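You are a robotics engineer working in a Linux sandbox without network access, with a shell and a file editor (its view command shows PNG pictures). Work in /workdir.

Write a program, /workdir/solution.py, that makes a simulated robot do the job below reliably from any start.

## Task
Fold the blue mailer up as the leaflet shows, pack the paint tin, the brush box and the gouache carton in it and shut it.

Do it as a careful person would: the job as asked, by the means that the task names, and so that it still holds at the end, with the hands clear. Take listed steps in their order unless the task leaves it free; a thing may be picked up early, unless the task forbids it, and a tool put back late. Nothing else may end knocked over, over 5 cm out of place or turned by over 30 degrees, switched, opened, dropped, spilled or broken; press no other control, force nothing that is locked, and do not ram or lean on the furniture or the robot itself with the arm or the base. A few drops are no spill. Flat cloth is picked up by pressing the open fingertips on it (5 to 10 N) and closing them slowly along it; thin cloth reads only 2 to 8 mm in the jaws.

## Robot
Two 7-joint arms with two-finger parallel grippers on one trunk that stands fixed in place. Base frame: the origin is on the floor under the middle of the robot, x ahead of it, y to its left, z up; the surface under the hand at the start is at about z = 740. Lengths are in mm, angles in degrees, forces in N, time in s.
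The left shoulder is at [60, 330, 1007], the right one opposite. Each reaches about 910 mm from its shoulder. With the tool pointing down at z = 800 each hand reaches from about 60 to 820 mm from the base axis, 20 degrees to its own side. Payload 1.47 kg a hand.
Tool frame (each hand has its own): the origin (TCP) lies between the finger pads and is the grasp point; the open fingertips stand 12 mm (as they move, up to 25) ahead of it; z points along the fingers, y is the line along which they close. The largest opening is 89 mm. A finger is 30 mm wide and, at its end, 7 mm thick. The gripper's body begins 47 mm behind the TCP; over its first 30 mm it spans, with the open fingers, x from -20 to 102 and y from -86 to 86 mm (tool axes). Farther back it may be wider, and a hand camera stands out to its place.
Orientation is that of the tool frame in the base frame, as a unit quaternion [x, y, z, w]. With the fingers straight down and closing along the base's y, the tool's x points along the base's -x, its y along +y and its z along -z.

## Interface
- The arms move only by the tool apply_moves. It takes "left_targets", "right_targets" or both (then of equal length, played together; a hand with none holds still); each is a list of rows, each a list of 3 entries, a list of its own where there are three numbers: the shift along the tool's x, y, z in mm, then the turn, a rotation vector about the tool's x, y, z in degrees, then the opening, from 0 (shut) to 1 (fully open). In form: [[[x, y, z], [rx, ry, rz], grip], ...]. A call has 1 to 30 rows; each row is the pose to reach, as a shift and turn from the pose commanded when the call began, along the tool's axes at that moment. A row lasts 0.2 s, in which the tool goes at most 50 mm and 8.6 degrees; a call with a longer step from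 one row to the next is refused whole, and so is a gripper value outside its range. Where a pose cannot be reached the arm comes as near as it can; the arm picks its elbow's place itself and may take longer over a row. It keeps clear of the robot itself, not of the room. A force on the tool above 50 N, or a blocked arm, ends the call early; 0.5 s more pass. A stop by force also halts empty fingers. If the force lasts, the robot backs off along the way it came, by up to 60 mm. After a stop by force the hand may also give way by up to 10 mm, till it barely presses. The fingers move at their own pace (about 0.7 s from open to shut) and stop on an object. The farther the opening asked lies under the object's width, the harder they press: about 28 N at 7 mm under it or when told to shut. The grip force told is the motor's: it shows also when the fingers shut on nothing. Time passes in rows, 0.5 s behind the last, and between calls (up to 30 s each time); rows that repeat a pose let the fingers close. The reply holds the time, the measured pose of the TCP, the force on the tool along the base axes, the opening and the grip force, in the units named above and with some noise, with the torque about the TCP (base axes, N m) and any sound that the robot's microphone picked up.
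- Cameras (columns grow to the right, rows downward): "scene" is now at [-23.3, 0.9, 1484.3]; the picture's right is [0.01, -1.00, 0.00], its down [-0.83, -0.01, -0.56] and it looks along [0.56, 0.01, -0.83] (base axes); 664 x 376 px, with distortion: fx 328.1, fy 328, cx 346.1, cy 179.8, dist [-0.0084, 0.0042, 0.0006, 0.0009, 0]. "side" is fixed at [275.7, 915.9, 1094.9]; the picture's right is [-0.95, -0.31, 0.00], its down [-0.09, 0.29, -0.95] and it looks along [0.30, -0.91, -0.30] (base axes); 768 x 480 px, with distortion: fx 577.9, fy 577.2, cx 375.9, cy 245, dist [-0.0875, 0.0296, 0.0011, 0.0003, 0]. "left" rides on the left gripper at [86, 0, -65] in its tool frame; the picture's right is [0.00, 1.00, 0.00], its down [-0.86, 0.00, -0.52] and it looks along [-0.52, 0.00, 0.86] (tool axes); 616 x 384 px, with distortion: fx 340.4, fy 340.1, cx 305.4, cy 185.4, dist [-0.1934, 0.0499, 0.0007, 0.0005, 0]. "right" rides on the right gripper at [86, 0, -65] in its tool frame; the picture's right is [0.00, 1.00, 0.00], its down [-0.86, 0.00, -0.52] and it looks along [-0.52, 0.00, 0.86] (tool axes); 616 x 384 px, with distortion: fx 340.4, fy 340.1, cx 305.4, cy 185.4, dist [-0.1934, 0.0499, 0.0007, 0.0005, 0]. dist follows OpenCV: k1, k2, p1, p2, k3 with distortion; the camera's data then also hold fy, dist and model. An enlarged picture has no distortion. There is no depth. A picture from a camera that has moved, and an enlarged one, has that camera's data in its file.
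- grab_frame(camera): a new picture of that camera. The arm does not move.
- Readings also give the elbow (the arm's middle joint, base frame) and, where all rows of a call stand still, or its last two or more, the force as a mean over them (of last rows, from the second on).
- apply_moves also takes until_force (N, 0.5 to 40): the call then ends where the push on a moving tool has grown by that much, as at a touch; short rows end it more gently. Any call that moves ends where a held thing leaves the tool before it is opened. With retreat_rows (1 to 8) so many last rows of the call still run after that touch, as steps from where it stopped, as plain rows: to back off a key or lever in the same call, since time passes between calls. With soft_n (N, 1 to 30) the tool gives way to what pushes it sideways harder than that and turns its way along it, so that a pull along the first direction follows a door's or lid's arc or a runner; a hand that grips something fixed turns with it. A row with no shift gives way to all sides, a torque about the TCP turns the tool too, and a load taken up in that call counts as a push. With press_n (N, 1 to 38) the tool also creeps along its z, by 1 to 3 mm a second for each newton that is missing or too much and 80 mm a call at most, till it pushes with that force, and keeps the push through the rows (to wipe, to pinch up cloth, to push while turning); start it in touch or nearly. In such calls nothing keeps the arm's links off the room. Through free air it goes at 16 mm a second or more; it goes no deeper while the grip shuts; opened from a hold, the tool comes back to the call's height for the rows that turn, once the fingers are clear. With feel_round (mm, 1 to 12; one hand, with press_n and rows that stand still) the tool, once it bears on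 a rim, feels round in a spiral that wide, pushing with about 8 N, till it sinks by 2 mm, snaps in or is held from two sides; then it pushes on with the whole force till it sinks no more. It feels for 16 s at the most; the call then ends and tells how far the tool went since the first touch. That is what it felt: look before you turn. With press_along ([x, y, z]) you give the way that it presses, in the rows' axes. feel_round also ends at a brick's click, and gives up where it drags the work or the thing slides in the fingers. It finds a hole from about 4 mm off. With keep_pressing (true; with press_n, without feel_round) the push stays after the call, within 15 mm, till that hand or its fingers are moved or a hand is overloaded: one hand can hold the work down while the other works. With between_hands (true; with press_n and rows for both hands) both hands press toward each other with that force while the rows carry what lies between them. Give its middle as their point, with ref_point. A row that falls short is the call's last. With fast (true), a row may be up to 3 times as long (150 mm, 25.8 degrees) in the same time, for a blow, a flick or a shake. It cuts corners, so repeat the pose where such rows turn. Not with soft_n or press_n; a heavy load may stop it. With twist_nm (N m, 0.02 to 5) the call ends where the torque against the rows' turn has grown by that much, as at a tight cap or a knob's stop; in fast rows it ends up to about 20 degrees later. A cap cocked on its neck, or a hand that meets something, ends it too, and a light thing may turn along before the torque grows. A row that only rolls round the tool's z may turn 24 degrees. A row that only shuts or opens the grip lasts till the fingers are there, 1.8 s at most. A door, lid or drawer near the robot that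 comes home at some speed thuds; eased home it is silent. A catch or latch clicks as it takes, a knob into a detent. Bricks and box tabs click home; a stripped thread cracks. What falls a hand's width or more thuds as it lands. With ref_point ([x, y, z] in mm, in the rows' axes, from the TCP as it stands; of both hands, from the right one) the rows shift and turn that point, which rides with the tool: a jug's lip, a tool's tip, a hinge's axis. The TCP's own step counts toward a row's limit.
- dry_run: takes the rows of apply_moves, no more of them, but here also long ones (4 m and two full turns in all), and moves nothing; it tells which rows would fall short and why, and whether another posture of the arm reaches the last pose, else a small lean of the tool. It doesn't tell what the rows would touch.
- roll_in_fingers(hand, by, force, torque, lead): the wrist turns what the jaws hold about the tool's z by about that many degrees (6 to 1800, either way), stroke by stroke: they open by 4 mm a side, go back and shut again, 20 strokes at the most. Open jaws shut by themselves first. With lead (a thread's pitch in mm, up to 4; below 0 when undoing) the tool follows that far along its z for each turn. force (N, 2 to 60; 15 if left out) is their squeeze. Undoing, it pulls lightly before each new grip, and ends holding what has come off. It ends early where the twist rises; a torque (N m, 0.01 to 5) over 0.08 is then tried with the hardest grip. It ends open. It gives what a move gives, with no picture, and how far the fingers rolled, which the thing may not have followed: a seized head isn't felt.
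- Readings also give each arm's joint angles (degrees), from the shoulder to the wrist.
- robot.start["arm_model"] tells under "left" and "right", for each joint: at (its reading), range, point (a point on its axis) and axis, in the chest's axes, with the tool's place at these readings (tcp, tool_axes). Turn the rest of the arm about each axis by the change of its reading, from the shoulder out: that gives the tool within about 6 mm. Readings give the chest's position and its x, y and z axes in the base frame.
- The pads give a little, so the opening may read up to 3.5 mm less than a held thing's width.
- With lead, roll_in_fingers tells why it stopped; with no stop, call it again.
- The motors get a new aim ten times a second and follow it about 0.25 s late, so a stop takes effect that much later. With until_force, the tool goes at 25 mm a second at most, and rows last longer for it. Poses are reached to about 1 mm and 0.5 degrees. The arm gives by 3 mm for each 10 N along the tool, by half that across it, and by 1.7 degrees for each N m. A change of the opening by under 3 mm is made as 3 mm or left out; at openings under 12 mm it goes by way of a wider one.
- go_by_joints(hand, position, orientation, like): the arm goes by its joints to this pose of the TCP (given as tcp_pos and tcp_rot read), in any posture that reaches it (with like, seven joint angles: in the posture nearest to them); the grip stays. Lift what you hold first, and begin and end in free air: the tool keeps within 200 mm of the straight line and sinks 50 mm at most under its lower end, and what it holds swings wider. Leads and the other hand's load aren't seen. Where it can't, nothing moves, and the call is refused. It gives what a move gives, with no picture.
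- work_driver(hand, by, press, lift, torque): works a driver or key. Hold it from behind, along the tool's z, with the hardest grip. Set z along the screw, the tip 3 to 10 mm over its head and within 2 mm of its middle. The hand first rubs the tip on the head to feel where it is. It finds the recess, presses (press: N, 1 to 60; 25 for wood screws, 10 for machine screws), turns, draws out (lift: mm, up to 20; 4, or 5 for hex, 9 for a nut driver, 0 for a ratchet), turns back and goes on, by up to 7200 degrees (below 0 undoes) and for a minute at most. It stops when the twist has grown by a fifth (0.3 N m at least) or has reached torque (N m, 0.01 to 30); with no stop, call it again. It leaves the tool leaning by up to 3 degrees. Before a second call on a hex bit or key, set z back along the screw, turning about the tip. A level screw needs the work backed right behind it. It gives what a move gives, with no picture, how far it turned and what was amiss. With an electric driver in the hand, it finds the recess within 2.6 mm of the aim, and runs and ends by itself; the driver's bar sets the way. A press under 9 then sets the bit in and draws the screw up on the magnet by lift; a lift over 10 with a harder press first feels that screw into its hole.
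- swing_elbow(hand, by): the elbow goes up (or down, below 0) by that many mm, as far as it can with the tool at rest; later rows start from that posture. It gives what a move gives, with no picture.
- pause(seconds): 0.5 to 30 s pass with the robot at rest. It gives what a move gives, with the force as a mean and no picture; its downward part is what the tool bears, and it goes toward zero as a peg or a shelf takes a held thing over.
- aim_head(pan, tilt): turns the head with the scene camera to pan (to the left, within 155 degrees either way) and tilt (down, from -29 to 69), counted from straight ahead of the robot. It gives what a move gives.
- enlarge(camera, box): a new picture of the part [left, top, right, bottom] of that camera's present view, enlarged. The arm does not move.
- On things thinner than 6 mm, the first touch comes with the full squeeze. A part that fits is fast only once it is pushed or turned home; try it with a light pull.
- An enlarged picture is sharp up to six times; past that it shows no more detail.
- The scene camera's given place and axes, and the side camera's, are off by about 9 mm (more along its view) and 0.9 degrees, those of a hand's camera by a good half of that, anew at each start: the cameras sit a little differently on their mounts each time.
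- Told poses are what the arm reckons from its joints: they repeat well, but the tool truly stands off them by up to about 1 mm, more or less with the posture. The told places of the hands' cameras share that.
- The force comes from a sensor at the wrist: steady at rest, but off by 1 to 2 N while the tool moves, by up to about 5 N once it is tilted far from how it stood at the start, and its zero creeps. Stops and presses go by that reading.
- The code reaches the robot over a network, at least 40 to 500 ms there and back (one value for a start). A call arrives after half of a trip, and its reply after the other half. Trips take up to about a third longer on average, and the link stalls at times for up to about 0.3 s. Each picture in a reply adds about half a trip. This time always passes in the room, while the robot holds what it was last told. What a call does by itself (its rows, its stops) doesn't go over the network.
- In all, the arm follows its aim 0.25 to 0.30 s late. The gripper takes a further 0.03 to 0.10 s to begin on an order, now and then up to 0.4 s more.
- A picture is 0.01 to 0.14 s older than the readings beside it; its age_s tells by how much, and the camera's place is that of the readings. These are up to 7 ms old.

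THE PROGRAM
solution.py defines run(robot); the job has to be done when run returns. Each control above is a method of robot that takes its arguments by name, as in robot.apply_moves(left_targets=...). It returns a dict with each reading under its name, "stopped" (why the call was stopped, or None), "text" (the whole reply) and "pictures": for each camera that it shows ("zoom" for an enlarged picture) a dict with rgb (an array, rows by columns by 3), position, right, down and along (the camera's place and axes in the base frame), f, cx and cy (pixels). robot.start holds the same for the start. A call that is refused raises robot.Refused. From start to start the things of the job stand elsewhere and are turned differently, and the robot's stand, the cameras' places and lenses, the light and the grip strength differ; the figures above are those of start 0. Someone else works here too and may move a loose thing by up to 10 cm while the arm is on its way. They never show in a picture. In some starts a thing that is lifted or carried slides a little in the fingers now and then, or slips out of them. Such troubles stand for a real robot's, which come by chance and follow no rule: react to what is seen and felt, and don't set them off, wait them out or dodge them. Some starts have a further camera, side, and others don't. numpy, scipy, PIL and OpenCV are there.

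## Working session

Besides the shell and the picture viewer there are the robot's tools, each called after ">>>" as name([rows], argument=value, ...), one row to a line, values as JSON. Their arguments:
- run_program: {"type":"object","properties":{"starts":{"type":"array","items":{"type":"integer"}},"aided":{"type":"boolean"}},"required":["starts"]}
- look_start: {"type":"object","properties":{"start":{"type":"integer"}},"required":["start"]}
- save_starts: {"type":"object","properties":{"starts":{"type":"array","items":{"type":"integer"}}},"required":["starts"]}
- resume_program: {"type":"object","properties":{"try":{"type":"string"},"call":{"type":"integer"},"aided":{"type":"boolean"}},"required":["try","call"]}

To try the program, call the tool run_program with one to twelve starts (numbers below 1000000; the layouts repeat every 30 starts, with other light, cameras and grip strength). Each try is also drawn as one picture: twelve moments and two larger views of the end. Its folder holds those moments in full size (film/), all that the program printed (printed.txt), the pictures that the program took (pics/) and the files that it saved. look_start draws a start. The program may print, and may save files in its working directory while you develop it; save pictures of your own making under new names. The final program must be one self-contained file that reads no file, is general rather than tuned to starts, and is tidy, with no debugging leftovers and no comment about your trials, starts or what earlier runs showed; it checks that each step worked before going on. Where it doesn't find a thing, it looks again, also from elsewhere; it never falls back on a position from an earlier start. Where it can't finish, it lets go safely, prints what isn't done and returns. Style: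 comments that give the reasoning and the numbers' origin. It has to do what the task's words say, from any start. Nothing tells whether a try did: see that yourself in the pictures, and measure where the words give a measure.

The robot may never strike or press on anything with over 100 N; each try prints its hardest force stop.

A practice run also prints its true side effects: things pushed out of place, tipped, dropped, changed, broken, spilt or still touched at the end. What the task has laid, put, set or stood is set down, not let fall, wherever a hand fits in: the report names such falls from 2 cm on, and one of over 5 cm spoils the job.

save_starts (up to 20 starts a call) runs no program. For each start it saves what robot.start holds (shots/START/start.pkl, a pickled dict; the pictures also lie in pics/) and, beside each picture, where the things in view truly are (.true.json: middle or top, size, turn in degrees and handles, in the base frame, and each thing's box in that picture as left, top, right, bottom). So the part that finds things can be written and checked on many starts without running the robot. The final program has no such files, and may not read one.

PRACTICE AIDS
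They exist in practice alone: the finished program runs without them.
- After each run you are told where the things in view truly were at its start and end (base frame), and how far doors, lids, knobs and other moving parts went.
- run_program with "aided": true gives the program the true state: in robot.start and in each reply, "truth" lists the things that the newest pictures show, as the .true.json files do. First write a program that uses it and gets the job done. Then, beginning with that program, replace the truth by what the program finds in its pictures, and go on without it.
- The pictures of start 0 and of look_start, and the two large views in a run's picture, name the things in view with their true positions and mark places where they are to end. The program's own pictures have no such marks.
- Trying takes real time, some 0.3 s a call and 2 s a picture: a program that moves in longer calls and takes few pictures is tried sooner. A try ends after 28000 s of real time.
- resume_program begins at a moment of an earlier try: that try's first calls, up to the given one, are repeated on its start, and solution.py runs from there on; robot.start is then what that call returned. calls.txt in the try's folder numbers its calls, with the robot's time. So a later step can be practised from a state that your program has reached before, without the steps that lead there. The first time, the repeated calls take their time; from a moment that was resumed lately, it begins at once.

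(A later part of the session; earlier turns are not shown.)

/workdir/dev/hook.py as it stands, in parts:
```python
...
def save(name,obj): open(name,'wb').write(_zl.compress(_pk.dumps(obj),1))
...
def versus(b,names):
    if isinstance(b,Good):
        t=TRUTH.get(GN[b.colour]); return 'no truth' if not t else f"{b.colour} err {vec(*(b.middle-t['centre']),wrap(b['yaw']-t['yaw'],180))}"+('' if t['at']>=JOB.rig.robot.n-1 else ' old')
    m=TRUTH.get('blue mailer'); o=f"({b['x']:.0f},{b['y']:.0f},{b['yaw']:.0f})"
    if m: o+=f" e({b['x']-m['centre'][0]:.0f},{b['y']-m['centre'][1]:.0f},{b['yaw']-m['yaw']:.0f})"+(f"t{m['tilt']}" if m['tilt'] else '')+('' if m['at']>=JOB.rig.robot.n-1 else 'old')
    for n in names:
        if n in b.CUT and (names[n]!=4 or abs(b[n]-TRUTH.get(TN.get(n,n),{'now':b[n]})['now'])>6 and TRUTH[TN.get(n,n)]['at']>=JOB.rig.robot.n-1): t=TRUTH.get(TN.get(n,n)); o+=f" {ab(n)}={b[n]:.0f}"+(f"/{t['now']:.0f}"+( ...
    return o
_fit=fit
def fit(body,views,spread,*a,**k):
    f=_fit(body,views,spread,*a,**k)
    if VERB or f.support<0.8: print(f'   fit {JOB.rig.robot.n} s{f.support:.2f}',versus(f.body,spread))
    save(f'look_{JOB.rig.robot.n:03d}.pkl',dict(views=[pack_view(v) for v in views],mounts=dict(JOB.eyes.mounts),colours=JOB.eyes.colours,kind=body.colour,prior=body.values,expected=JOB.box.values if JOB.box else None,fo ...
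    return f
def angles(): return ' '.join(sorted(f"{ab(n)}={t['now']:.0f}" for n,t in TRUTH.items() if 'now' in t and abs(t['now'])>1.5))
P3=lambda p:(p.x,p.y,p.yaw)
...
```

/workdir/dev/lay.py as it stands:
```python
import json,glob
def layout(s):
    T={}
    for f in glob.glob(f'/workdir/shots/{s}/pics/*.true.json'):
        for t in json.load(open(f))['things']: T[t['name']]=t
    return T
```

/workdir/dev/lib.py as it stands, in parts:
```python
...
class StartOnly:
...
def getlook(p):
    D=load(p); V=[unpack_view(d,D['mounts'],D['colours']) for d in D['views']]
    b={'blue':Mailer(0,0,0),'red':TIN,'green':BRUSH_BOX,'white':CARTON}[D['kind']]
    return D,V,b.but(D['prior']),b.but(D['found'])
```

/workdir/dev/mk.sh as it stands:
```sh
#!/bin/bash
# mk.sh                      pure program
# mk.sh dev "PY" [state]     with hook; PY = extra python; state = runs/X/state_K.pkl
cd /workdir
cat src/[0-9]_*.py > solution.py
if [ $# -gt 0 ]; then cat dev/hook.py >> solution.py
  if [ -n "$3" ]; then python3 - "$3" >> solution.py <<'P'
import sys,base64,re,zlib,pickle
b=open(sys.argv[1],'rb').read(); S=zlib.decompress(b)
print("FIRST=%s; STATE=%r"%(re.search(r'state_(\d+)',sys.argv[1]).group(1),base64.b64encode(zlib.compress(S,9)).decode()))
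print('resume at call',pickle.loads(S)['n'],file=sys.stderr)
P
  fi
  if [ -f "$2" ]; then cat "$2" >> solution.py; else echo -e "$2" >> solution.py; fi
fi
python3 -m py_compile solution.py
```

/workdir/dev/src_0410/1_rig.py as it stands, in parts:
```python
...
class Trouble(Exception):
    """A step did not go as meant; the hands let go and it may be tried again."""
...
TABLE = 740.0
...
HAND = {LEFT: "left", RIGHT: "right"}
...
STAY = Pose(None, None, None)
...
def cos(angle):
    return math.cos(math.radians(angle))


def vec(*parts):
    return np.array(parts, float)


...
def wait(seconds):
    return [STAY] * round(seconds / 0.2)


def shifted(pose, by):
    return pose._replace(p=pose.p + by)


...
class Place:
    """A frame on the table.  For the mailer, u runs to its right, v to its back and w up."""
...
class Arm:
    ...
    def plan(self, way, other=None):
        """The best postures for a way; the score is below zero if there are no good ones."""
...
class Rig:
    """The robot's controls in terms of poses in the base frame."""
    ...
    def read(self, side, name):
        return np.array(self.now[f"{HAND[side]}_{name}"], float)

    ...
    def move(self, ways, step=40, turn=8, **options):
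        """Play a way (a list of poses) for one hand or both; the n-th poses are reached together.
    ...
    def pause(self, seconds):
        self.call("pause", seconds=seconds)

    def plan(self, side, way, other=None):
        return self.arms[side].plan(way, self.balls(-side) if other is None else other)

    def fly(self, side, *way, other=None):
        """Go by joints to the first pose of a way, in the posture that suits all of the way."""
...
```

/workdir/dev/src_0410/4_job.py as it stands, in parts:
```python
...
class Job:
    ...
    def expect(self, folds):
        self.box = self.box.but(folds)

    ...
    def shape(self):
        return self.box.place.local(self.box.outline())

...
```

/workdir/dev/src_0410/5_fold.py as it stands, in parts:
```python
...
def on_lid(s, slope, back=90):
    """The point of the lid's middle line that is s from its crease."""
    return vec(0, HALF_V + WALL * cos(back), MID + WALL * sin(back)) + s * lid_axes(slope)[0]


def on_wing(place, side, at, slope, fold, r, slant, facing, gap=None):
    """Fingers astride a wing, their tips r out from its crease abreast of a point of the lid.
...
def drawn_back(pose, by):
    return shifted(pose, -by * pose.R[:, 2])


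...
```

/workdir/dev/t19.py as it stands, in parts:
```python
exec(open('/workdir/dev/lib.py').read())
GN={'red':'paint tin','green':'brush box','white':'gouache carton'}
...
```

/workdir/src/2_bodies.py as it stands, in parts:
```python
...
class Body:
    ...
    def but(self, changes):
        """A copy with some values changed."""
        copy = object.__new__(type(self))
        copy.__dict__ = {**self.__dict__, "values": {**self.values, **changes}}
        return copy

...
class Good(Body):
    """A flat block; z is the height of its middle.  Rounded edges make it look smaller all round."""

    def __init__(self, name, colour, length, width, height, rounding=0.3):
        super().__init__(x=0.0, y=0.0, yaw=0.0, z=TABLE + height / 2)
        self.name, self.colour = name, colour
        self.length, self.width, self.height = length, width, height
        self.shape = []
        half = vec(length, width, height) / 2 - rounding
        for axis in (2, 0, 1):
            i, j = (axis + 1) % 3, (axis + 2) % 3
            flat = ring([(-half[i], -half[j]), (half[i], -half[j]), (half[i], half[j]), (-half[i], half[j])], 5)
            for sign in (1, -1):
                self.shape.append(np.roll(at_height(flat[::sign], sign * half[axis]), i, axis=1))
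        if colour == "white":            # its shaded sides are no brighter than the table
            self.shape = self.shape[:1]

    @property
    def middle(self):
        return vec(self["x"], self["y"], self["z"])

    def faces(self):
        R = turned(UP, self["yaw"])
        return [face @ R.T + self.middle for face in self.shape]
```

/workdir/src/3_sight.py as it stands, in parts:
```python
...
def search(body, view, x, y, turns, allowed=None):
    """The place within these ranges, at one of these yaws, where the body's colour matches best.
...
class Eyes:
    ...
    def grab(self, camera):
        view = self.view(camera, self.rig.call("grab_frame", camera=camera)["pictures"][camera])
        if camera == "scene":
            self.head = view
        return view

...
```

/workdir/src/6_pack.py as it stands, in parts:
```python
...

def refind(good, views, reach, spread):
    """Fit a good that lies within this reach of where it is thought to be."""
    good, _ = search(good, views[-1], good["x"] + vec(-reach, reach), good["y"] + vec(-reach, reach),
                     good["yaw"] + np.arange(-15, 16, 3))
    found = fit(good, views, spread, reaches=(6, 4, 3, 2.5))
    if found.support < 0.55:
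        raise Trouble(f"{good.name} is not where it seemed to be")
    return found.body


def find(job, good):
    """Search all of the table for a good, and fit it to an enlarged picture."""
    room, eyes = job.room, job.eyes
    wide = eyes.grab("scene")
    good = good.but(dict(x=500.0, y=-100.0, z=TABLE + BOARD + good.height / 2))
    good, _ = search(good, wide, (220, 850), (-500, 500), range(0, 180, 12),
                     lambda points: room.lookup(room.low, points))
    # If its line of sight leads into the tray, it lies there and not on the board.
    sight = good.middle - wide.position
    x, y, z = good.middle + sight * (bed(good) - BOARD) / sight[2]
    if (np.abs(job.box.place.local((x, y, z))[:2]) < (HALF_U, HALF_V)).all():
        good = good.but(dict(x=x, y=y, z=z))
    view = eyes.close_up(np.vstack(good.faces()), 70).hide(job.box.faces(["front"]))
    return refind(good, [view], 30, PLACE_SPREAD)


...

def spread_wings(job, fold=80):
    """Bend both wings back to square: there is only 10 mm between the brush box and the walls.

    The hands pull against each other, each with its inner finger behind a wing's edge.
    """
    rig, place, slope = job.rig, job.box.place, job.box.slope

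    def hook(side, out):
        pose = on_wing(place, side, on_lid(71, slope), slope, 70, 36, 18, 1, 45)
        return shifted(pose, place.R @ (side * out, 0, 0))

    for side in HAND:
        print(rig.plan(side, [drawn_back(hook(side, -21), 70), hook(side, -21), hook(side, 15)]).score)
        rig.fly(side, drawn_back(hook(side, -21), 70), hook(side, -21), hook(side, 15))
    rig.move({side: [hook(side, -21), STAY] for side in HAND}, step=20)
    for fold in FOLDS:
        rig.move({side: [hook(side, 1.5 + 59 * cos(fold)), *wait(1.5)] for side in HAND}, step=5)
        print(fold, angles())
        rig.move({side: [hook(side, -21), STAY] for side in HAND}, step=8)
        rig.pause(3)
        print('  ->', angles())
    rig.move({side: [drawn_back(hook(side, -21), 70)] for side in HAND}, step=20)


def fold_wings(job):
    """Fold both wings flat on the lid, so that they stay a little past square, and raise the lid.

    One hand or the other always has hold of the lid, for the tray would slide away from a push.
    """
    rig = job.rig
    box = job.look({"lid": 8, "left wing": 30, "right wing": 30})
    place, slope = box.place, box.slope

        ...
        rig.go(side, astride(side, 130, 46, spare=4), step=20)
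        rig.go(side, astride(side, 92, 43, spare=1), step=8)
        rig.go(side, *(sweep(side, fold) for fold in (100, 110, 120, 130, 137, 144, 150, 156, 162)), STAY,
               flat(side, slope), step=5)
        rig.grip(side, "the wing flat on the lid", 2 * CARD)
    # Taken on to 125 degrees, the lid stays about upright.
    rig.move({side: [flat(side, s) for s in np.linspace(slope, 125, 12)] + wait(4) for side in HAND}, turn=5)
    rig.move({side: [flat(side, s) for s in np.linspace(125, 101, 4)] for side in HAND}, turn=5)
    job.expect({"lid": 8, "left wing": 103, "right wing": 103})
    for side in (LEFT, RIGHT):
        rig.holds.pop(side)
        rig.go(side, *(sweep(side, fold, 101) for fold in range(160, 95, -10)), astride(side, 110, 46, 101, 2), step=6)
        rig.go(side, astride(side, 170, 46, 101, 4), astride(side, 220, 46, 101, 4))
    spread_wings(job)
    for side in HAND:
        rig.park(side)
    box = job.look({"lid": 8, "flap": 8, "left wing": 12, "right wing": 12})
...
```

View /workdir/view/m.png

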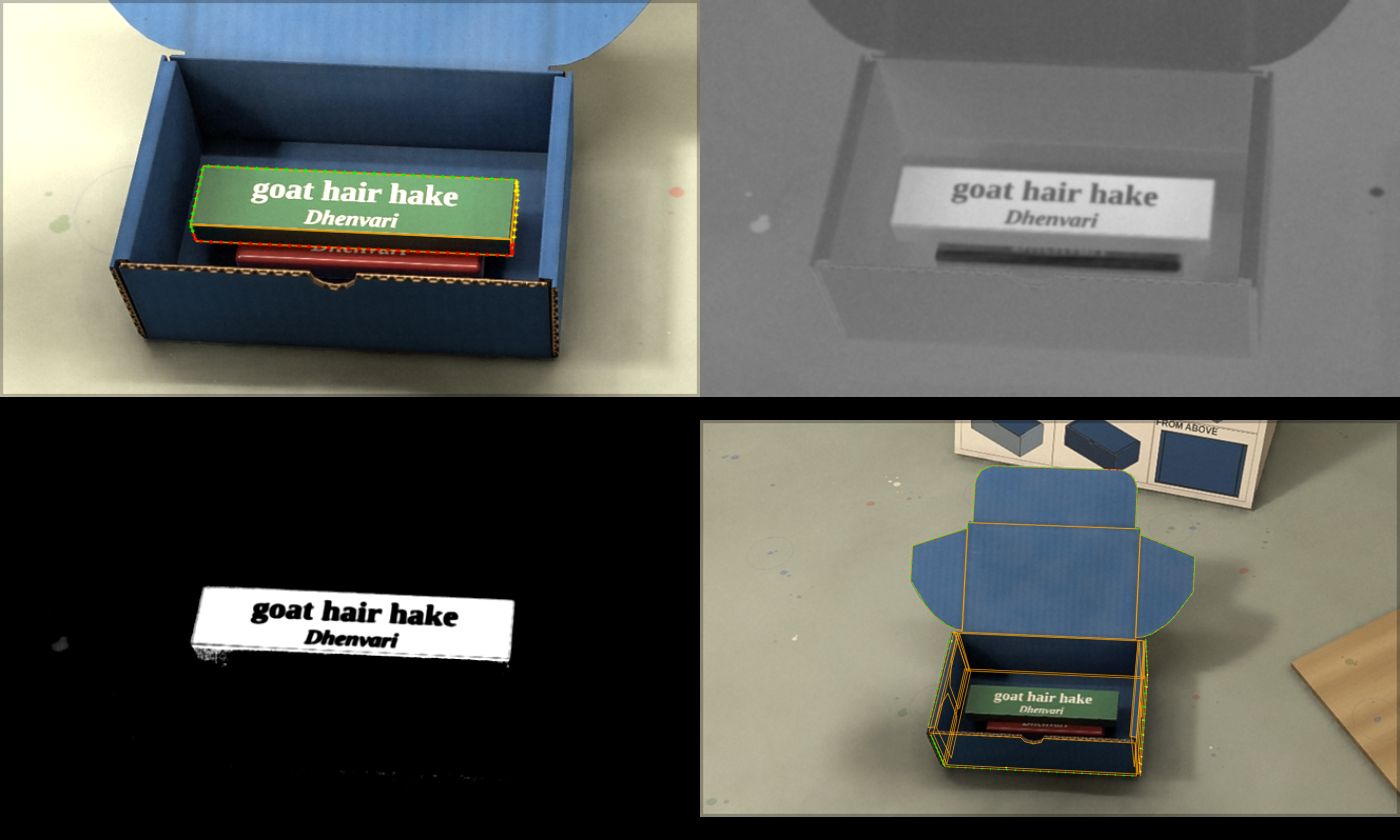

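```bash
cd /workdir; export OMP_NUM_THREADS=1; cat > dev/ed.py <<'E'
def sub(f,a,b):
    f='/workdir/src/'+f if '/' not in f else f
    s=open(f).read(); assert s.count(a)==1,(f,a,s.count(a)); open(f,'w').write(s.replace(a,b))
def cut(f,a,b,new):
    f='/workdir/src/'+f if '/' not in f else f
    s=open(f).read(); assert s.count(a)==1,(f,a,s.count(a)); i=s.index(a); j=s.index(b,i+1) if b else len(s); open(f,'w').write(s[:i]+new+s[j:])
E
python3 - <<'E'
exec(open('dev/ed.py').read())
f='2_bodies.py'
sub(f,'''        if colour == "white":            # its shaded sides are no brighter than the table
            self.shape = self.shape[:1]
''','')
sub(f,'z=TABLE + height / 2)','z=TABLE + height / 2, sides=colour != "white")')
sub(f,'''    """A flat block; z is the height of its middle.  Rounded edges make it look smaller all round."""''','''    """A flat block.  z is the height of its middle, and sides tells whether more than its top
    shows its colour.  Rounded edges make it look smaller all round."""''')
sub(f,'for face in self.shape]','for face in self.shape[:6 if self["sides"] else 1]]')
f='6_pack.py'
cut(f,'def refind(','def find(','''def refind(good, views, reach, spread):
    """Fit a good that lies within this reach of where it is thought to be; its sides may be in
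    the light or in the shade."""
    fits = []
    for sides in (True, False):
        guess, _ = search(good.but(dict(sides=sides)), views[-1], good["x"] + vec(-reach, reach),
                          good["y"] + vec(-reach, reach), good["yaw"] + np.arange(-15, 16, 3))
        fits.append(fit(guess, views, spread, reaches=(6, 4, 3, 2.5)))
    found = max(fits, key=lambda found: found.support)
    if found.support < 0.55:
        raise Trouble(f"{good.name} is not where it seemed to be")
    return found.body


''')
sub('/workdir/dev/hook.py',"if VERB or f.support<0.8: print(","if (VERB or f.support<0.8) and not isinstance(body,Good): print(")
sub('/workdir/dev/hook.py',"def angles():",'''_refind=refind
def refind(good,views,reach,spread):
    global fit
    L=[]; outer=fit
    def fit(*a,**k): L.append(_fit(*a,**k)); return L[-1]
    try: return _refind(good,views,reach,spread)
    finally:
        fit=outer; f=max(L,key=lambda f:f.support); keep(good,views,spread,f)
        if VERB or f.support<0.8: print(f'   fit {JOB.rig.robot.n}',views[-1].camera,'/'.join(f'{x.support:.2f}' for x in L),versus(f.body,spread))
def angles():''')
sub('/workdir/dev/hook.py',"    save(f'look_","    keep(body,views,spread,f); return f\ndef keep(body,views,spread,f):\n    save(f'look_")
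sub('/workdir/dev/hook.py',"n=JOB.rig.robot.n))\n    return f\n","n=JOB.rig.robot.n))\n")
sub('/workdir/dev/lib.py',"return D,V,b.but(D['prior'])","return D,V,b.but(D['prior'])")
E
dev/mk.sh dev "TRIES=3; FOLDS=(88,84,80,76)" runs/066_start0/state_9.pkl
```

```text
resume at call 218
```

>>> resume_program(try="066_start0", call=218, aided=true)

```text
start 0: the program ran to its end; ended at 799 s after 160 calls; force stops 0; side effects: none; picture: runs/067_start0/film.png
truly, at the start (base frame, mm): blue mailer middle [510.0, 226.0, 741.0], turned -120.0 degrees; paint tin middle [546.0, -226.0, 757.0], turned -57.0 degrees; blue mailer inside top [514.0, 224.0, 743.0], turned -120.0 degrees; brush box middle [480.0, -268.0, 757.0], turned -57.0 degrees; gouache carton middle [424.0, -304.0, 757.0], turned -57.0 degrees; blue mailer right front ear middle [365.0, 163.0, 741.0], turned to -0.0 degrees (shut 90.0, open 0.0); blue mailer right outer wall middle [441.0, 107.0, 741.0], turned to 0.0 degrees (shut 90.0, open 0.0); blue mailer right wall top middle [422.0, 74.0, 741.0], turned to 0.0 degrees (shut 90.0, open 0.0); blue mailer front wall middle [427.0, 274.0, 741.0], turned to 0.0 degrees (shut 90.0, open 0.0); goods board middle [487.0, -264.0, 744.0], turned -57.0 degrees; blue mailer right inner wall middle [404.0, 42.0, 741.0], turned to 0.0 degrees (shut 90.0, open 0.0); blue mailer right back ear middle [529.0, 69.0, 741.0], turned to 0.0 degrees (shut 90.0, open 0.0); blue mailer back wall middle [594.0, 178.0, 741.0], turned to -0.0 degrees (shut 90.0, open 0.0); blue mailer left front ear middle [492.0, 384.0, 741.0], turned to -0.0 degrees (shut 90.0, open 0.0); blue mailer left outer wall middle [579.0, 346.0, 741.0], turned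 to 0.0 degrees (shut 90.0, open 0.0); blue mailer right lid wing middle [617.0, 29.0, 741.0], turned to 0.0 degrees (shut 90.0, open 0.0)
truly, at the end (base frame, mm): blue mailer middle [448.0, 140.0, 741.0], turned -92.0 degrees; paint tin middle [443.0, 139.0, 751.0], turned -92.0 degrees; blue mailer inside top [452.0, 140.0, 743.0], turned -92.0 degrees; brush box middle [445.0, 143.0, 767.0], turned -92.0 degrees; gouache carton middle [446.0, 142.0, 783.0], turned -92.0 degrees; goods board middle [487.0, -264.0, 744.0], turned -57.0 degrees; blue mailer left lid wing middle [478.0, 225.0, 867.0], turned to 103.2 degrees (shut 90.0, open 0.0); blue mailer left wall top middle [451.0, 240.0, 811.0], turned to 83.1 degrees (shut 90.0, open 0.0); blue mailer left outer wall middle [451.0, 244.0, 776.0], turned to 89.6 degrees (shut 90.0, open 0.0); blue mailer left inner wall middle [451.0, 236.0, 777.0], turned to 96.3 degrees (shut 90.0, open 0.0); blue mailer tuck flap middle [461.0, 140.0, 935.0], turned to 69.7 degrees (shut 90.0, open 0.0); blue mailer right lid wing middle [472.0, 53.0, 867.0], turned to 103.5 degrees (shut 90.0, open 0.0); blue mailer right wall top middle [444.0, 40.0, 811.0], turned to 79.5 degrees (shut 90.0, open 0.0); blue mailer lid middle [500.0, 138.0, 870.0], turned to 7.4 degrees (shut 90.0, open 0.0); blue mailer right outer wall middle [444.0, 37.0, 776.0], turned to 89.7 degrees (shut 90.0, open 0.0); blue mailer right front ear middle [410.0, 41.0, 775.0], turned to 89.6 degrees (shut 90.0, open 0.0)
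truly, parts that move: blue mailer right front ear turns from 90 (shut) to 0 (open) degrees: -0 at the start, -0 to 89.6 on the way, 89.6 at the end; blue mailer right outer wall turns from 90 (shut) to 0 (open) degrees: 0 at the start, 0 to 89.7 on the way, 89.7 at the end; blue mailer right wall top turns from 90 (shut) to 0 (open) degrees: 0 at the start, 0 to 79.5 on the way, 79.5 at the end; blue mailer front wall turns from 90 (shut) to 0 (open) degrees: 0 at the start, 0 to 90.2 on the way, 90.1 at the end; blue mailer right inner wall turns from 90 (shut) to 0 (open) degrees: 0 at the start, 0 to 99.8 on the way, 99.8 at the end; blue mailer right back ear turns from 90 (shut) to 0 (open) degrees: 0 at the start, 0 to 89.6 on the way, 89.6 at the end; blue mailer back wall turns from 90 (shut) to 0 (open) degrees: -0 at the start, -0 to 90.8 on the way, 90.7 at the end; blue mailer left front ear turns from 90 (shut) to 0 (open) degrees: -0 at the start, -0 to 89.6 on the way, 89.6 at the end
   fit 219 s0.95 (446,140,-90) e(3,2,-0)
   fit 221 scene 0.91/0.54 green err [ 1.2  4.1  0.  -0.1]
   fit 225 right 1.00/1.00 green err [-0.6  1.2 -0.5 -0.2]
   fit 227 right 1.00/1.00 green err [ 0.4 -0.3 -2.  -0.2]
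   fit 232 s0.92 (445,140,-90) e(2,2,-0)
   fit 239 s0.94 (446,140,-90) e(3,2,-0)
   fit 241 scene 0.51/0.97 green err [ 1.1  1.3  0.  -0.5]
== 9 packing the brush box n=241 t=504 
   fit 242 s0.95 (446,140,-90) e(3,2,-0)
   fit 244 scene 0.98/1.00 white err [ 1.1  4.8  0.5 -0.1]
   fit 248 right 1.00/1.00 white err [-0.4 -0.2 -0.2 -0.2]
   fit 250 right 0.11/0.17 white err [-98.3 -21.6   0.6 -25.1]
Trouble in packing the gouache carton: the gouache carton is not where it seemed to be.
   fit 254 s0.94 (446,140,-90) e(3,2,-0)
   fit 256 scene 0.98/1.00 white err [0.9 5.1 0.5 0.2]
   fit 260 right 1.00/1.00 white err [ 0.7  0.2 -0.5  0.1]
   fit 262 right 1.00/1.00 white err [ 0.7  0.2 -0.8  0.1]
   fit 267 s0.94 (446,140,-90) e(3,2,-0)
   fit 274 s0.94 (445,140,-90) e(2,2,-0)
   fit 276 scene 0.88/1.00 white err [ 0.8  0.7  0.5 -0.3]
== 10 cking the gouache carton n=276 t=553 
   fit 277 s0.94 (446,140,-90) e(3,2,-0) lid=-57/-56? flap=-0/-1?
   fit 280 s0.94 (446,140,-90) e(3,2,-0)
   fit 290 s0.93 (445,139,-90) e(2,1,-0) lid=-56/-57? flap=69/70?
== 11 folding the tuck flap n=290 t=589 
   fit 291 s0.94 (445,140,-90) e(2,2,-0) lid=-56/-57? LW=-3/-1 RW=-4/0
   fit 295 s0.92 (446,140,-90) e(3,2,-0)
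-99
Trouble in folding the lid's wings: the left arm cannot reach there.
   fit 332 s0.93 (447,142,-91) e(3,2,-0) lid=5/7 LW=104/103 RW=83/104
   fit 336 s0.90 (447,143,-91) e(3,3,-0) RW=83/104
-99
Trouble in folding the lid's wings: the left arm cannot reach there.
   fit 374 s0.93 (450,142,-92) e(2,2,0) lid=5/7 LW=105/103 RW=108/104
Trouble in folding the lid's wings: the right arm cannot reach there.
Not done: folding the lid's wings, shutting the lid.
BW=91 FW=90 LBE=90 LFE=90 LIW=96 LLW=103 LOW=90 LWT=83 RBE=90 RFE=90 RIW=100 RLW=104 ROW=90 RWT=80 TF=70 lid=7
```

```bash
cd /workdir; export OMP_NUM_THREADS=1; cat > dev/t20.py <<'E'
exec(open('/workdir/dev/lib.py').read())
rig=Rig(StartOnly(0))
for place in (Place(446,140,-90),):
  for side in HAND:
    for facing in (1,-1):
      print(HAND[side],facing,'slant 18,30,45,60 by fold')
      for fold in (20,30,40,50,60,70,90):
        o=[]
        for slant in (18,30,45,60):
            def hook(out): return shifted(on_wing(place, side, on_lid(71, 97), 97, fold, 36, slant, facing, 45), place.R @ (side * out, 0, 0))
            o.append(rig.arms[side].plan([drawn_back(hook(-21),50),hook(-21),hook(15)]).score)
        print('  ',fold,np.array(o))
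E
python3 dev/t20.py
```

```text
left 1 slant 18,30,45,60 by fold
   20 [15.9 16.4 19.3 19.5]
   30 [17.  16.1 16.6 17.5]
   40 [14.9 14.3 14.3 15.6]
   50 [11.5 12.1 12.6 13.8]
   60 [ 0.8  6.1 12.9 12. ]
   70 [-99.    2.8   9.5  11. ]
   90 [ 1.5  5.8 12.5 12.9]
left -1 slant 18,30,45,60 by fold
   20 [20.  19.9 19.3 19.5]
   30 [17.4 16.6 16.6 17.5]
   40 [13.9 13.6 14.3 20. ]
   50 [ 8.3  9.4 12.6 20. ]
   60 [ 0.8  6.9 12.9 19.3]
   70 [-99.    5.3   9.4  16.9]
   90 [ 1.4  6.7 12.5 18.1]
right 1 slant 18,30,45,60 by fold
   20 [15.9 20.  20.  20. ]
   30 [ 8.7 17.2 20.  20. ]
   40 [11.4 15.3 16.7 20. ]
   50 [ 9.  15.2 17.1 20. ]
   60 [ 8.  16.9 20.  20. ]
   70 [13.3 19.6 20.  20. ]
   90 [14.7 18.2 20.  20. ]
right -1 slant 18,30,45,60 by fold
   20 [19.4 20.  20.  20. ]
   30 [17.4 18.5 20.  20. ]
   40 [ 8.1  7.9 12.3  7.8]
   50 [-3.3 -0.6 11.5 16.2]
   60 [13.7 15.3 20.  20. ]
   70 [18.5 19.8 20.  20. ]
   90 [20. 20. 20. 20.]
```

View /workdir/runs/067_start0/film.png

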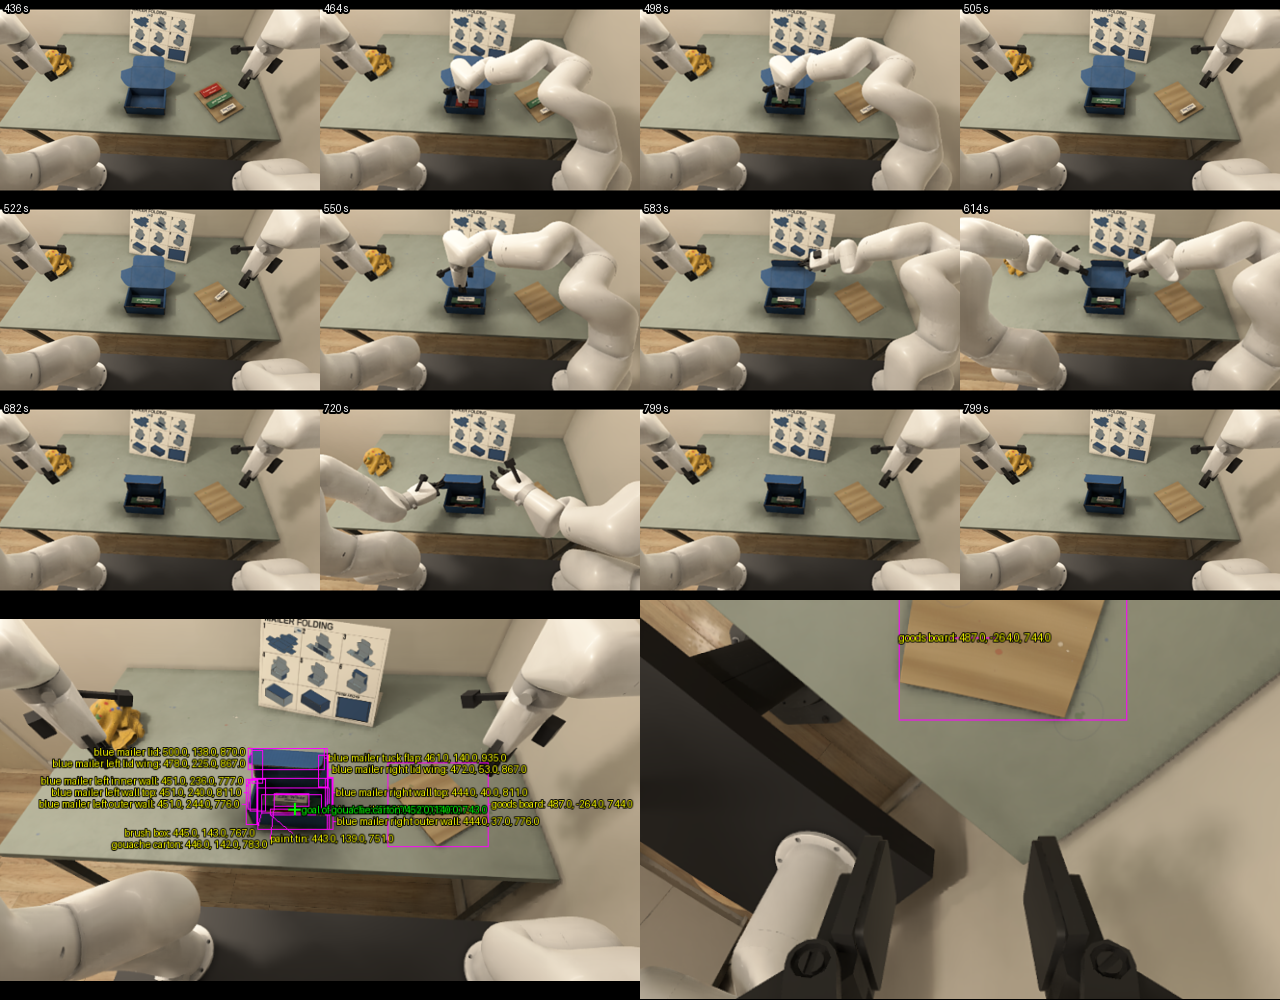

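```bash
cd /workdir; export OMP_NUM_THREADS=1; python3 - <<'E'
exec(open('dev/ed.py').read())
f='6_pack.py'
cut(f,'def spread_wings(','def fold_wings(','''def spread_wings(job):
    """Bend both wings back to square: there is only 10 mm between the brush box and the walls.

    The hands pull against each other, each with its inner finger behind a wing's edge.
    """
    rig, place, slope = job.rig, job.box.place, job.box.slope

    def hook(side, fold):
        pose = on_wing(place, side, on_lid(62, slope), slope, 78, 40, 48, -1, 45)
        return shifted(pose, place.R @ (side * (9.2 + 59 * cos(fold)), 0, 0))

    for side in HAND:
        print(rig.plan(side, [drawn_back(hook(side, 113), 80), hook(side, 113), hook(side, 80)]).score)
        rig.fly(side, drawn_back(hook(side, 113), 80), hook(side, 113), hook(side, 80))
    rig.move({side: [hook(side, 113), STAY] for side in HAND}, step=20)
    for fold in FOLDS:
        rig.move({side: [hook(side, fold), *wait(1.5)] for side in HAND}, step=5)
        print(fold, angles())
        rig.move({side: [hook(side, 113), STAY] for side in HAND}, step=8)
        rig.pause(3); job.eyes.grab("scene")
        print('  ->', angles())
    rig.move({side: [drawn_back(hook(side, 113), 80)] for side in HAND}, step=20)


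''')
sub(f,'''    job.expect({"lid": 8, "left wing": 103''','''    job.expect({"lid": 9, "left wing": 103''')
E
dev/mk.sh dev "TRIES=1; FOLDS=(90,86,82,78)" runs/067_start0/state_12.pkl
```

```text
resume at call 290
```

>>> resume_program(try="067_start0", call=290, aided=true)

```text
start 0: the program ran to its end; ended at 645 s after 27 calls; force stops 0; side effects: none; picture: runs/068_start0/film.png
truly, at the start (base frame, mm): blue mailer middle [510.0, 226.0, 741.0], turned -120.0 degrees; paint tin middle [546.0, -226.0, 757.0], turned -57.0 degrees; blue mailer inside top [514.0, 224.0, 743.0], turned -120.0 degrees; brush box middle [480.0, -268.0, 757.0], turned -57.0 degrees; gouache carton middle [424.0, -304.0, 757.0], turned -57.0 degrees; blue mailer right front ear middle [365.0, 163.0, 741.0], turned to -0.0 degrees (shut 90.0, open 0.0); blue mailer right outer wall middle [441.0, 107.0, 741.0], turned to 0.0 degrees (shut 90.0, open 0.0); blue mailer right wall top middle [422.0, 74.0, 741.0], turned to 0.0 degrees (shut 90.0, open 0.0); blue mailer front wall middle [427.0, 274.0, 741.0], turned to 0.0 degrees (shut 90.0, open 0.0); goods board middle [487.0, -264.0, 744.0], turned -57.0 degrees; blue mailer right inner wall middle [404.0, 42.0, 741.0], turned to 0.0 degrees (shut 90.0, open 0.0); blue mailer right back ear middle [529.0, 69.0, 741.0], turned to 0.0 degrees (shut 90.0, open 0.0); blue mailer back wall middle [594.0, 178.0, 741.0], turned to -0.0 degrees (shut 90.0, open 0.0); blue mailer left front ear middle [492.0, 384.0, 741.0], turned to -0.0 degrees (shut 90.0, open 0.0); blue mailer left outer wall middle [579.0, 346.0, 741.0], turned to 0.0 degrees (shut 90.0, open 0.0); blue mailer right lid wing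 middle [617.0, 29.0, 741.0], turned to 0.0 degrees (shut 90.0, open 0.0)
truly, at the end (base frame, mm): blue mailer middle [441.0, 143.0, 741.0], turned -91.0 degrees; paint tin middle [440.0, 142.0, 751.0], turned -92.0 degrees; blue mailer inside top [445.0, 143.0, 743.0], turned -91.0 degrees; brush box middle [441.0, 146.0, 767.0], turned -93.0 degrees; gouache carton middle [441.0, 145.0, 783.0], turned -92.0 degrees; goods board middle [487.0, -264.0, 744.0], turned -57.0 degrees; blue mailer left lid wing middle [545.0, 249.0, 860.0], turned to 49.1 degrees (shut 90.0, open 0.0); blue mailer left wall top middle [443.0, 243.0, 811.0], turned to 83.1 degrees (shut 90.0, open 0.0); blue mailer left outer wall middle [443.0, 246.0, 776.0], turned to 89.6 degrees (shut 90.0, open 0.0); blue mailer left inner wall middle [443.0, 239.0, 777.0], turned to 96.3 degrees (shut 90.0, open 0.0); blue mailer right wall top middle [439.0, 42.0, 811.0], turned to 79.5 degrees (shut 90.0, open 0.0); blue mailer right lid wing middle [537.0, 49.0, 865.0], turned to 89.9 degrees (shut 90.0, open 0.0); blue mailer right outer wall middle [438.0, 39.0, 776.0], turned to 89.7 degrees (shut 90.0, open 0.0); blue mailer right front ear middle [405.0, 43.0, 775.0], turned to 89.6 degrees (shut 90.0, open 0.0); blue mailer right inner wall middle [439.0, 46.0, 778.0], turned to 99.8 degrees (shut 90.0, open 0.0); blue mailer tuck flap middle [596.0, 139.0, 906.0], turned to 69.8 degrees (shut 90.0, open 0.0)
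truly, parts that move: blue mailer right front ear turns from 90 (shut) to 0 (open) degrees: -0 at the start, -0 to 89.6 on the way, 89.6 at the end; blue mailer right outer wall turns from 90 (shut) to 0 (open) degrees: 0 at the start, 0 to 89.7 on the way, 89.7 at the end; blue mailer right wall top turns from 90 (shut) to 0 (open) degrees: 0 at the start, 0 to 79.5 on the way, 79.5 at the end; blue mailer front wall turns from 90 (shut) to 0 (open) degrees: 0 at the start, 0 to 90.2 on the way, 90.2 at the end; blue mailer right inner wall turns from 90 (shut) to 0 (open) degrees: 0 at the start, 0 to 99.8 on the way, 99.8 at the end; blue mailer right back ear turns from 90 (shut) to 0 (open) degrees: 0 at the start, 0 to 89.6 on the way, 89.6 at the end; blue mailer back wall turns from 90 (shut) to 0 (open) degrees: -0 at the start, -0 to 90.2 on the way, 89.7 at the end; blue mailer left front ear turns from 90 (shut) to 0 (open) degrees: -0 at the start, -0 to -0 on the way, -0 at the end
   fit 291 s0.92 (445,140,-90) e(2,2,-0) lid=-56/-57? LW=-3/-1 RW=-5/0
   fit 295 s0.92 (446,140,-90) e(3,2,-0)
Trouble in folding the lid's wings: the right hand did not get the wing flat on the lid (it reads 20.8 mm).
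   STOP 312 stopped in row 4 (right hand): the held thing left the tool; the commanded pose is now the measured one
Not done: folding the lid's wings, shutting the lid.
BW=90 FW=90 LBE=90 LFE=90 LIW=96 LLW=49 LOW=90 LWT=83 RBE=90 RFE=90 RIW=100 RLW=90 ROW=90 RWT=80 TF=70 lid=-57
```

```bash
cd /workdir; sed 's/BW=.. FW=.. //; s/ L[BFI][EW]=[0-9]*//g; s/ R[BFI][EW]=[0-9]*//g; s/ [LR]OW=[0-9]*//g; s/ [LR]WT=[0-9]*//g' runs/068_start0/trace.txt | cut -c1-150 | head -22; echo; sed 's/BW=.. FW=.. //; s/ L[BFI][EW]=[0-9]*//g; s/ R[BFI][EW]=[0-9]*//g; s/ [LR]OW=[0-9]*//g; s/ [LR]WT=[0-9]*//g' runs/067_start0/trace.txt | awk '$1>=300 && $1<=327' | cut -c1-150; cat > dev/tr.sh <<'E'
#!/bin/bash
# tr.sh RUN from to  : trace without the tray's angles
sed 's/BW=[0-9]* //; s/FW=[0-9]* //; s/ [LR][BFI][EW]=[0-9]*//g; s/ [LR]OW=[0-9]*//g; s/ [LR]WT=[0-9]*//g' /workdir/runs/$1*/trace.txt | awk -v a=$2 -v b=$3 '$1>=a && $1<=b' | cut -c1-150
E
chmod +x dev/tr.sh
```

```text
292 go_by 593s |l -202,147,120 F-1,1,-0 g0 | TF=70 lid=-57 @2,-2,1 0
293 go_by 596s |l -202,147,121 F-1,1,-0 g0 |r 202,148,118 F0,1,-1 g35 | TF=70 lid=-57 @2,-2,1 0
294 apply 597s |l -169,137,117 F-1,1,-0 g45 |r 169,138,114 F0,1,-1 g45 | TF=70 lid=-57 @2,-2,1 0
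296 apply 599s |l -117,121,109 F-1,1,0 g45 |r 116,121,108 F0,1,-1 g45 | TF=70 lid=-57 @2,-3,1 0
297 apply 600s |l -117,120,109 F-1,1,2 g3 |r 116,120,109 F0,0,2 g3 | LLW=-3 RLW=-5 TF=70 lid=-56 @2,-3,2 0
298 apply 602s |l -117,121,109 F-1,1,2 g3 |r 116,120,109 F0,0,2 g3 | LLW=-3 RLW=-5 TF=70 lid=-56 @2,-3,2 0
299 apply 602s |l -117,121,109 F-1,1,2 g3 |r 116,120,109 F0,0,2 g3 | LLW=-3 RLW=-5 TF=70 lid=-56 @2,-3,1 0
300 apply 609s |l -91,112,128 F1,-1,4 g3 |r 92,112,125 F1,1,-2 g3 | BW=90 LLW=90 RLW=89 TF=70 lid=-63 @1,-4,2 0
301 apply 612s |l -92,113,128 F1,-1,4 g3 |r 92,112,125 F2,1,-1 g3 | BW=90 LLW=90 RLW=89 TF=70 lid=-63 @1,-4,2 0
302 apply 614s |l -109,109,128 F-0,1,6 g3 |r 107,109,126 F-1,2,-2 g3 | LLW=50 RLW=49 TF=70 lid=-56 @-0,-4,2 0
303 apply 616s |l -109,109,128 F-0,1,6 g3 |r 108,109,126 F0,1,-1 g30 | LLW=50 RLW=49 TF=70 lid=-56 @-0,-4,1 0
304 apply 617s |l -109,109,128 F-0,1,6 g3 |r 151,97,179 F0,0,-1 g30 | BW=90 LLW=50 RLW=49 TF=70 lid=-57 @-0,-4,1 0
305 go_by 621s |l -109,109,128 F0,1,6 g3 | LLW=50 RLW=49 TF=70 lid=-57 @-0,-4,1 0
306 go_by 622s |l -109,109,128 F0,1,6 g3 |r 189,110,125 F1,1,-1 g30 | BW=90 LLW=50 RLW=49 TF=70 lid=-57 @-0,-4,1 0
307 apply 624s |l -110,109,128 F-0,0,5 g3 |r 130,110,125 F3,1,1 g46 | LLW=50 RLW=51 TF=70 lid=-57 @-0,-3,1 0
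308 apply 626s |l -111,109,128 F-2,0,5 g3 |r 92,108,126 F2,0,-1 g44 | LLW=50 RLW=89 TF=70 lid=-57 @-1,-4,2 0
309 apply 630s |l -121,111,128 F-13,-0,4 g3 |r 66,123,112 F16,1,2 g21 | BW=89 LLW=52 RLW=152 TF=70 lid=-56 @-11,-2,2 1
310 apply 631s |l -121,111,128 F-13,-0,4 g3 |r 66,123,112 F16,1,1 g21 | BW=89 LLW=52 RLW=153 TF=70 lid=-56 @-11,-2,1 1
311 apply 632s |l -116,111,128 F-9,1,5 g3 |r 60,118,110 F7,1,-1 g30 | BW=90 LLW=52 RLW=166 TF=70 lid=-56 @-9,-4,2 -1
312 apply 634s |l -110,110,128 F-0,1,2 g3 |r 112,117,113 F1,1,-1 g30 | LLW=51 RLW=90 TF=70 lid=-57 @-3,-5,1 -1
313 apply 635s |l -110,110,128 F-1,1,0 g3 |r 125,117,152 F1,1,-1 g30 | BW=90 LLW=51 RLW=90 TF=70 lid=-57 @-3,-5,1 -1
314 apply 637s |l -110,110,128 F-1,1,0 g28 |r 125,118,152 F0,1,-1 g30 | BW=90 LLW=49 RLW=90 TF=70 lid=-57 @-3,-5,1 -1

300 apply 610s |l -91,113,128 F0,-2,6 g3 |r 93,112,125 F2,1,-1 g3 | BW=90 LLW=90 RLW=90 TF=70 lid=-63 @1,-4,2 0
301 apply 612s |l -92,113,128 F0,-2,7 g3 |r 93,112,125 F2,1,-1 g3 | BW=90 LLW=90 RLW=90 TF=70 lid=-63 @1,-4,2 0
302 apply 614s |l -109,109,128 F-1,1,6 g3 |r 107,108,126 F-0,2,-2 g3 | LLW=50 RLW=50 TF=70 lid=-56 @1,-4,2 0
303 apply 616s |l -109,109,128 F-0,2,5 g3 |r 108,108,126 F0,1,-1 g30 | LLW=50 RLW=49 TF=70 lid=-56 @1,-4,1 0
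304 apply 617s |l -109,109,128 F-1,2,5 g3 |r 151,97,180 F1,1,-1 g30 | BW=90 LLW=50 RLW=49 TF=70 lid=-56 @1,-4,1 0
305 go_by 621s |l -109,109,128 F-1,2,5 g3 | LLW=50 RLW=49 TF=70 lid=-56 @1,-4,1 0
306 go_by 623s |l -109,109,128 F-1,0,6 g3 |r 190,110,125 F0,1,-2 g30 | BW=90 LLW=50 RLW=49 TF=70 lid=-56 @1,-4,1 0
307 apply 624s |l -109,109,128 F-1,2,5 g3 |r 130,109,125 F3,-0,1 g46 | LLW=50 RLW=51 TF=70 lid=-57 @1,-3,1 0
308 apply 626s |l -110,109,128 F-2,0,6 g3 |r 92,108,126 F2,1,-0 g43 | BW=90 LLW=50 RLW=91 TF=70 lid=-56 @-0,-4,1 0
309 apply 630s |l -110,109,129 F-3,-0,6 g3 |r 56,117,114 F5,0,0 g8 | BW=89 LLW=50 RLW=172 TF=70 lid=-56 @-1,-5,2 -1
310 apply 631s |l -110,109,129 F-3,-0,6 g3 |r 56,117,114 F5,0,1 g8 | BW=89 LLW=50 RLW=172 TF=70 lid=-56 @-1,-5,2 -1
311 apply 632s |l -108,108,127 F-0,0,0 g30 |r 54,117,114 F1,1,2 g8 | BW=89 LLW=49 RLW=172 TF=70 lid=-55 @-3,-4,1 0
312 apply 633s |l -151,97,180 F-1,1,0 g30 |r 54,117,114 F2,0,2 g8 | BW=89 LLW=49 RLW=172 TF=70 lid=-55 @-3,-4,1 -1
313 go_by 635s |r 54,117,114 F1,1,2 g8 | LLW=49 RLW=172 TF=70 lid=-55 @-3,-4,1 -1
314 go_by 639s |l -189,109,125 F-1,1,0 g30 |r 54,117,114 F1,0,2 g8 | BW=90 LLW=49 RLW=172 TF=70 lid=-55 @-3,-4,1 -1
315 apply 640s |l -130,109,125 F-2,1,-0 g46 |r 54,117,114 F1,1,2 g8 | BW=90 LLW=54 RLW=172 TF=70 lid=-55 @-3,-4,1 -1
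316 apply 642s |l -92,109,126 F-3,1,-0 g43 |r 54,117,114 F1,1,2 g8 | BW=90 LLW=96 RLW=172 TF=70 lid=-55 @-3,-4,1 -1
317 apply 646s |l -56,117,113 F-5,1,-0 g8 |r 55,117,114 F3,-0,3 g8 | BW=89 LLW=172 RLW=172 TF=70 lid=-55 @-2,-4,2 -1
318 apply 647s |l -56,117,113 F-5,1,-0 g8 |r 55,117,114 F3,-0,3 g8 | BW=89 LLW=172 RLW=172 TF=70 lid=-55 @-2,-4,2 -1
319 apply 654s |l -56,18,128 F-7,-0,3 g8 |r 55,17,129 F4,-1,6 g8 | LLW=172 RLW=172 TF=70 lid=38 @-1,-3,3 0 t2
320 apply 657s |l -56,18,128 F-6,-0,3 g8 |r 55,17,129 F4,-1,6 g8 | LLW=172 RLW=172 TF=70 lid=38 @-1,-3,3 0 t2
321 apply 659s |l -56,45,141 F-6,1,2 g8 |r 56,44,142 F5,-1,6 g8 | LLW=172 RLW=172 TF=70 lid=14 @-1,-3,3 0 t1
322 apply 663s |l -109,28,135 F-1,1,-0 g46 |r 55,44,142 F4,-1,6 g8 | LLW=103 RLW=172 TF=70 lid=12 @-2,-2,2 0
323 apply 664s |l -220,30,136 F-1,1,-0 g46 |r 54,44,142 F4,-1,6 g8 | BW=89 LLW=103 RLW=172 TF=70 lid=12 @-2,-2,2 0
324 apply 668s |l -220,30,136 F-1,1,-0 g46 |r 109,28,135 F1,1,-1 g46 | BW=90 LLW=103 RLW=104 TF=70 lid=7 @-0,-2,1 -1
325 apply 669s |l -219,30,136 F-1,1,-0 g46 |r 219,30,136 F1,1,-1 g46 | LLW=103 RLW=104 @-0,-2,1 -1
326 apply 671s |l -219,30,136 F-1,1,-0 g46 |r 219,30,136 F1,1,-1 g46 | LLW=103 RLW=104 @-0,-2,1 -1
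327 apply 673s |l -220,30,136 F-1,1,-1 g46 | LLW=103 RLW=104 TF=70 lid=7 @-0,-2,1 -1
```

```bash
cd /workdir; cat > solution.py <<'E'
import cv2,numpy as np
def run(robot):
    s=robot.start; print({k:s[k] for k in s if k.startswith('right_') and 'joint' not in k}); print([(t['name'][12:],t['now'],t['centre']) for t in s.get('truth',[]) if 'lid' in t['name']])
    a=robot.grab_frame(camera='right')['pictures']['right']['rgb']
    b=robot.enlarge(camera='scene',box=[290,95,400,157])['pictures']['zoom']['rgb']
    c=robot.grab_frame(camera='left')['pictures']['left']['rgb']
    im=np.hstack([cv2.resize(x,(616,384)) for x in (a,b,c)]); cv2.imwrite('v.png',(255*(im[...,::-1]/255.)**0.6).astype(np.uint8))
E
```

```text
(no output)
```

>>> resume_program(try="068_start0", call=310, aided=true)

```text
start 0: the program ran to its end; ended at 632 s after 3 calls; force stops 0; side effects: kit mailer right dust is still touched; kit mailer left dust is still touched; kit mailer lid is still touched; picture: runs/069_start0/film.png
truly, at the start (base frame, mm): blue mailer middle [510.0, 226.0, 741.0], turned -120.0 degrees; paint tin middle [546.0, -226.0, 757.0], turned -57.0 degrees; blue mailer inside top [514.0, 224.0, 743.0], turned -120.0 degrees; brush box middle [480.0, -268.0, 757.0], turned -57.0 degrees; gouache carton middle [424.0, -304.0, 757.0], turned -57.0 degrees; blue mailer right front ear middle [365.0, 163.0, 741.0], turned to -0.0 degrees (shut 90.0, open 0.0); blue mailer right outer wall middle [441.0, 107.0, 741.0], turned to 0.0 degrees (shut 90.0, open 0.0); blue mailer right wall top middle [422.0, 74.0, 741.0], turned to 0.0 degrees (shut 90.0, open 0.0); blue mailer front wall middle [427.0, 274.0, 741.0], turned to 0.0 degrees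 (shut 90.0, open 0.0); goods board middle [487.0, -264.0, 744.0], turned -57.0 degrees; blue mailer right inner wall middle [404.0, 42.0, 741.0], turned to 0.0 degrees (shut 90.0, open 0.0); blue mailer right back ear middle [529.0, 69.0, 741.0], turned to 0.0 degrees (shut 90.0, open 0.0); blue mailer back wall middle [594.0, 178.0, 741.0], turned to -0.0 degrees (shut 90.0, open 0.0); blue mailer left front ear middle [492.0, 384.0, 741.0], turned to -0.0 degrees (shut 90.0, open 0.0); blue mailer left outer wall middle [579.0, 346.0, 741.0], turned to 0.0 degrees (shut 90.0, open 0.0); blue mailer right lid wing middle [617.0, 29.0, 741.0], turned to 0.0 degrees (shut 90.0, open 0.0)
truly, at the end (base frame, mm): blue mailer middle [444.0, 151.0, 741.0], turned -89.0 degrees; paint tin middle [444.0, 150.0, 751.0], turned -90.0 degrees; blue mailer inside top [448.0, 151.0, 743.0], turned -89.0 degrees; brush box middle [445.0, 154.0, 767.0], turned -91.0 degrees; gouache carton middle [445.0, 153.0, 783.0], turned -90.0 degrees; blue mailer left lid wing middle [546.0, 260.0, 860.0], turned to 51.9 degrees (shut 90.0, open 0.0); blue mailer right lid wing middle [552.0, 83.0, 853.0], turned to 153.6 degrees (shut 90.0, open 0.0); blue mailer lid middle [557.0, 152.0, 843.0], turned to -56.5 degrees (shut 90.0, open 0.0); blue mailer right back ear middle [480.0, 51.0, 775.0], turned to 89.6 degrees (shut 90.0, open 0.0); blue mailer tuck flap middle [601.0, 152.0, 906.0], turned to 69.8 degrees (shut 90.0, open 0.0); blue mailer right wall top middle [445.0, 51.0, 811.0], turned to 79.5 degrees (shut 90.0, open 0.0); blue mailer left wall top middle [444.0, 251.0, 811.0], turned to 83.1 degrees (shut 90.0, open 0.0); blue mailer back wall middle [506.0, 151.0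, 776.0], turned to 89.2 degrees (shut 90.0, open 0.0); blue mailer right inner wall middle [445.0, 54.0, 778.0], turned to 99.8 degrees (shut 90.0, open 0.0); blue mailer right outer wall middle [445.0, 47.0, 776.0], turned to 89.7 degrees (shut 90.0, open 0.0); blue mailer left outer wall middle [444.0, 254.0, 776.0], turned to 89.6 degrees (shut 90.0, open 0.0)
truly, parts that move: blue mailer right front ear turns from 90 (shut) to 0 (open) degrees: -0 at the start, -0 to -0 on the way, -0 at the end; blue mailer right outer wall turns from 90 (shut) to 0 (open) degrees: 0 at the start, 0 to 89.7 on the way, 89.7 at the end; blue mailer right wall top turns from 90 (shut) to 0 (open) degrees: 0 at the start, 0 to 79.5 on the way, 79.5 at the end; blue mailer front wall turns from 90 (shut) to 0 (open) degrees: 0 at the start, 0 to 90.2 on the way, 90.2 at the end; blue mailer right inner wall turns from 90 (shut) to 0 (open) degrees: 0 at the start, 0 to 99.8 on the way, 99.8 at the end; blue mailer right back ear turns from 90 (shut) to 0 (open) degrees: 0 at the start, 0 to 89.6 on the way, 89.6 at the end; blue mailer back wall turns from 90 (shut) to 0 (open) degrees: -0 at the start, -0 to 89.9 on the way, 89.2 at the end; blue mailer left front ear turns from 90 (shut) to 0 (open) degrees: -0 at the start, -0 to -0 on the way, -0 at the end
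{'right_tcp_pos': [568.0, 49.6, 852.0], 'right_tcp_rot': [-0.204, 0.678, 0.673, 0.215], 'right_force': [0.9, -15.7, 1.4], 'right_mean force': [0.85, -15.65, 1.36], 'right_moment': [0.19, 0.04, 0.13], 'right_opening': 20.8, 'right_grip_force': 22.4, 'right_elbow': [301.9, -284.0, 1174.1]}
[('left lid wing', 51.9, [546.0, 260.0, 860.0]), ('right lid wing', 153.4, [552.0, 83.0, 853.0]), ('lid', -56.5, [557.0, 152.0, 843.0])]
```

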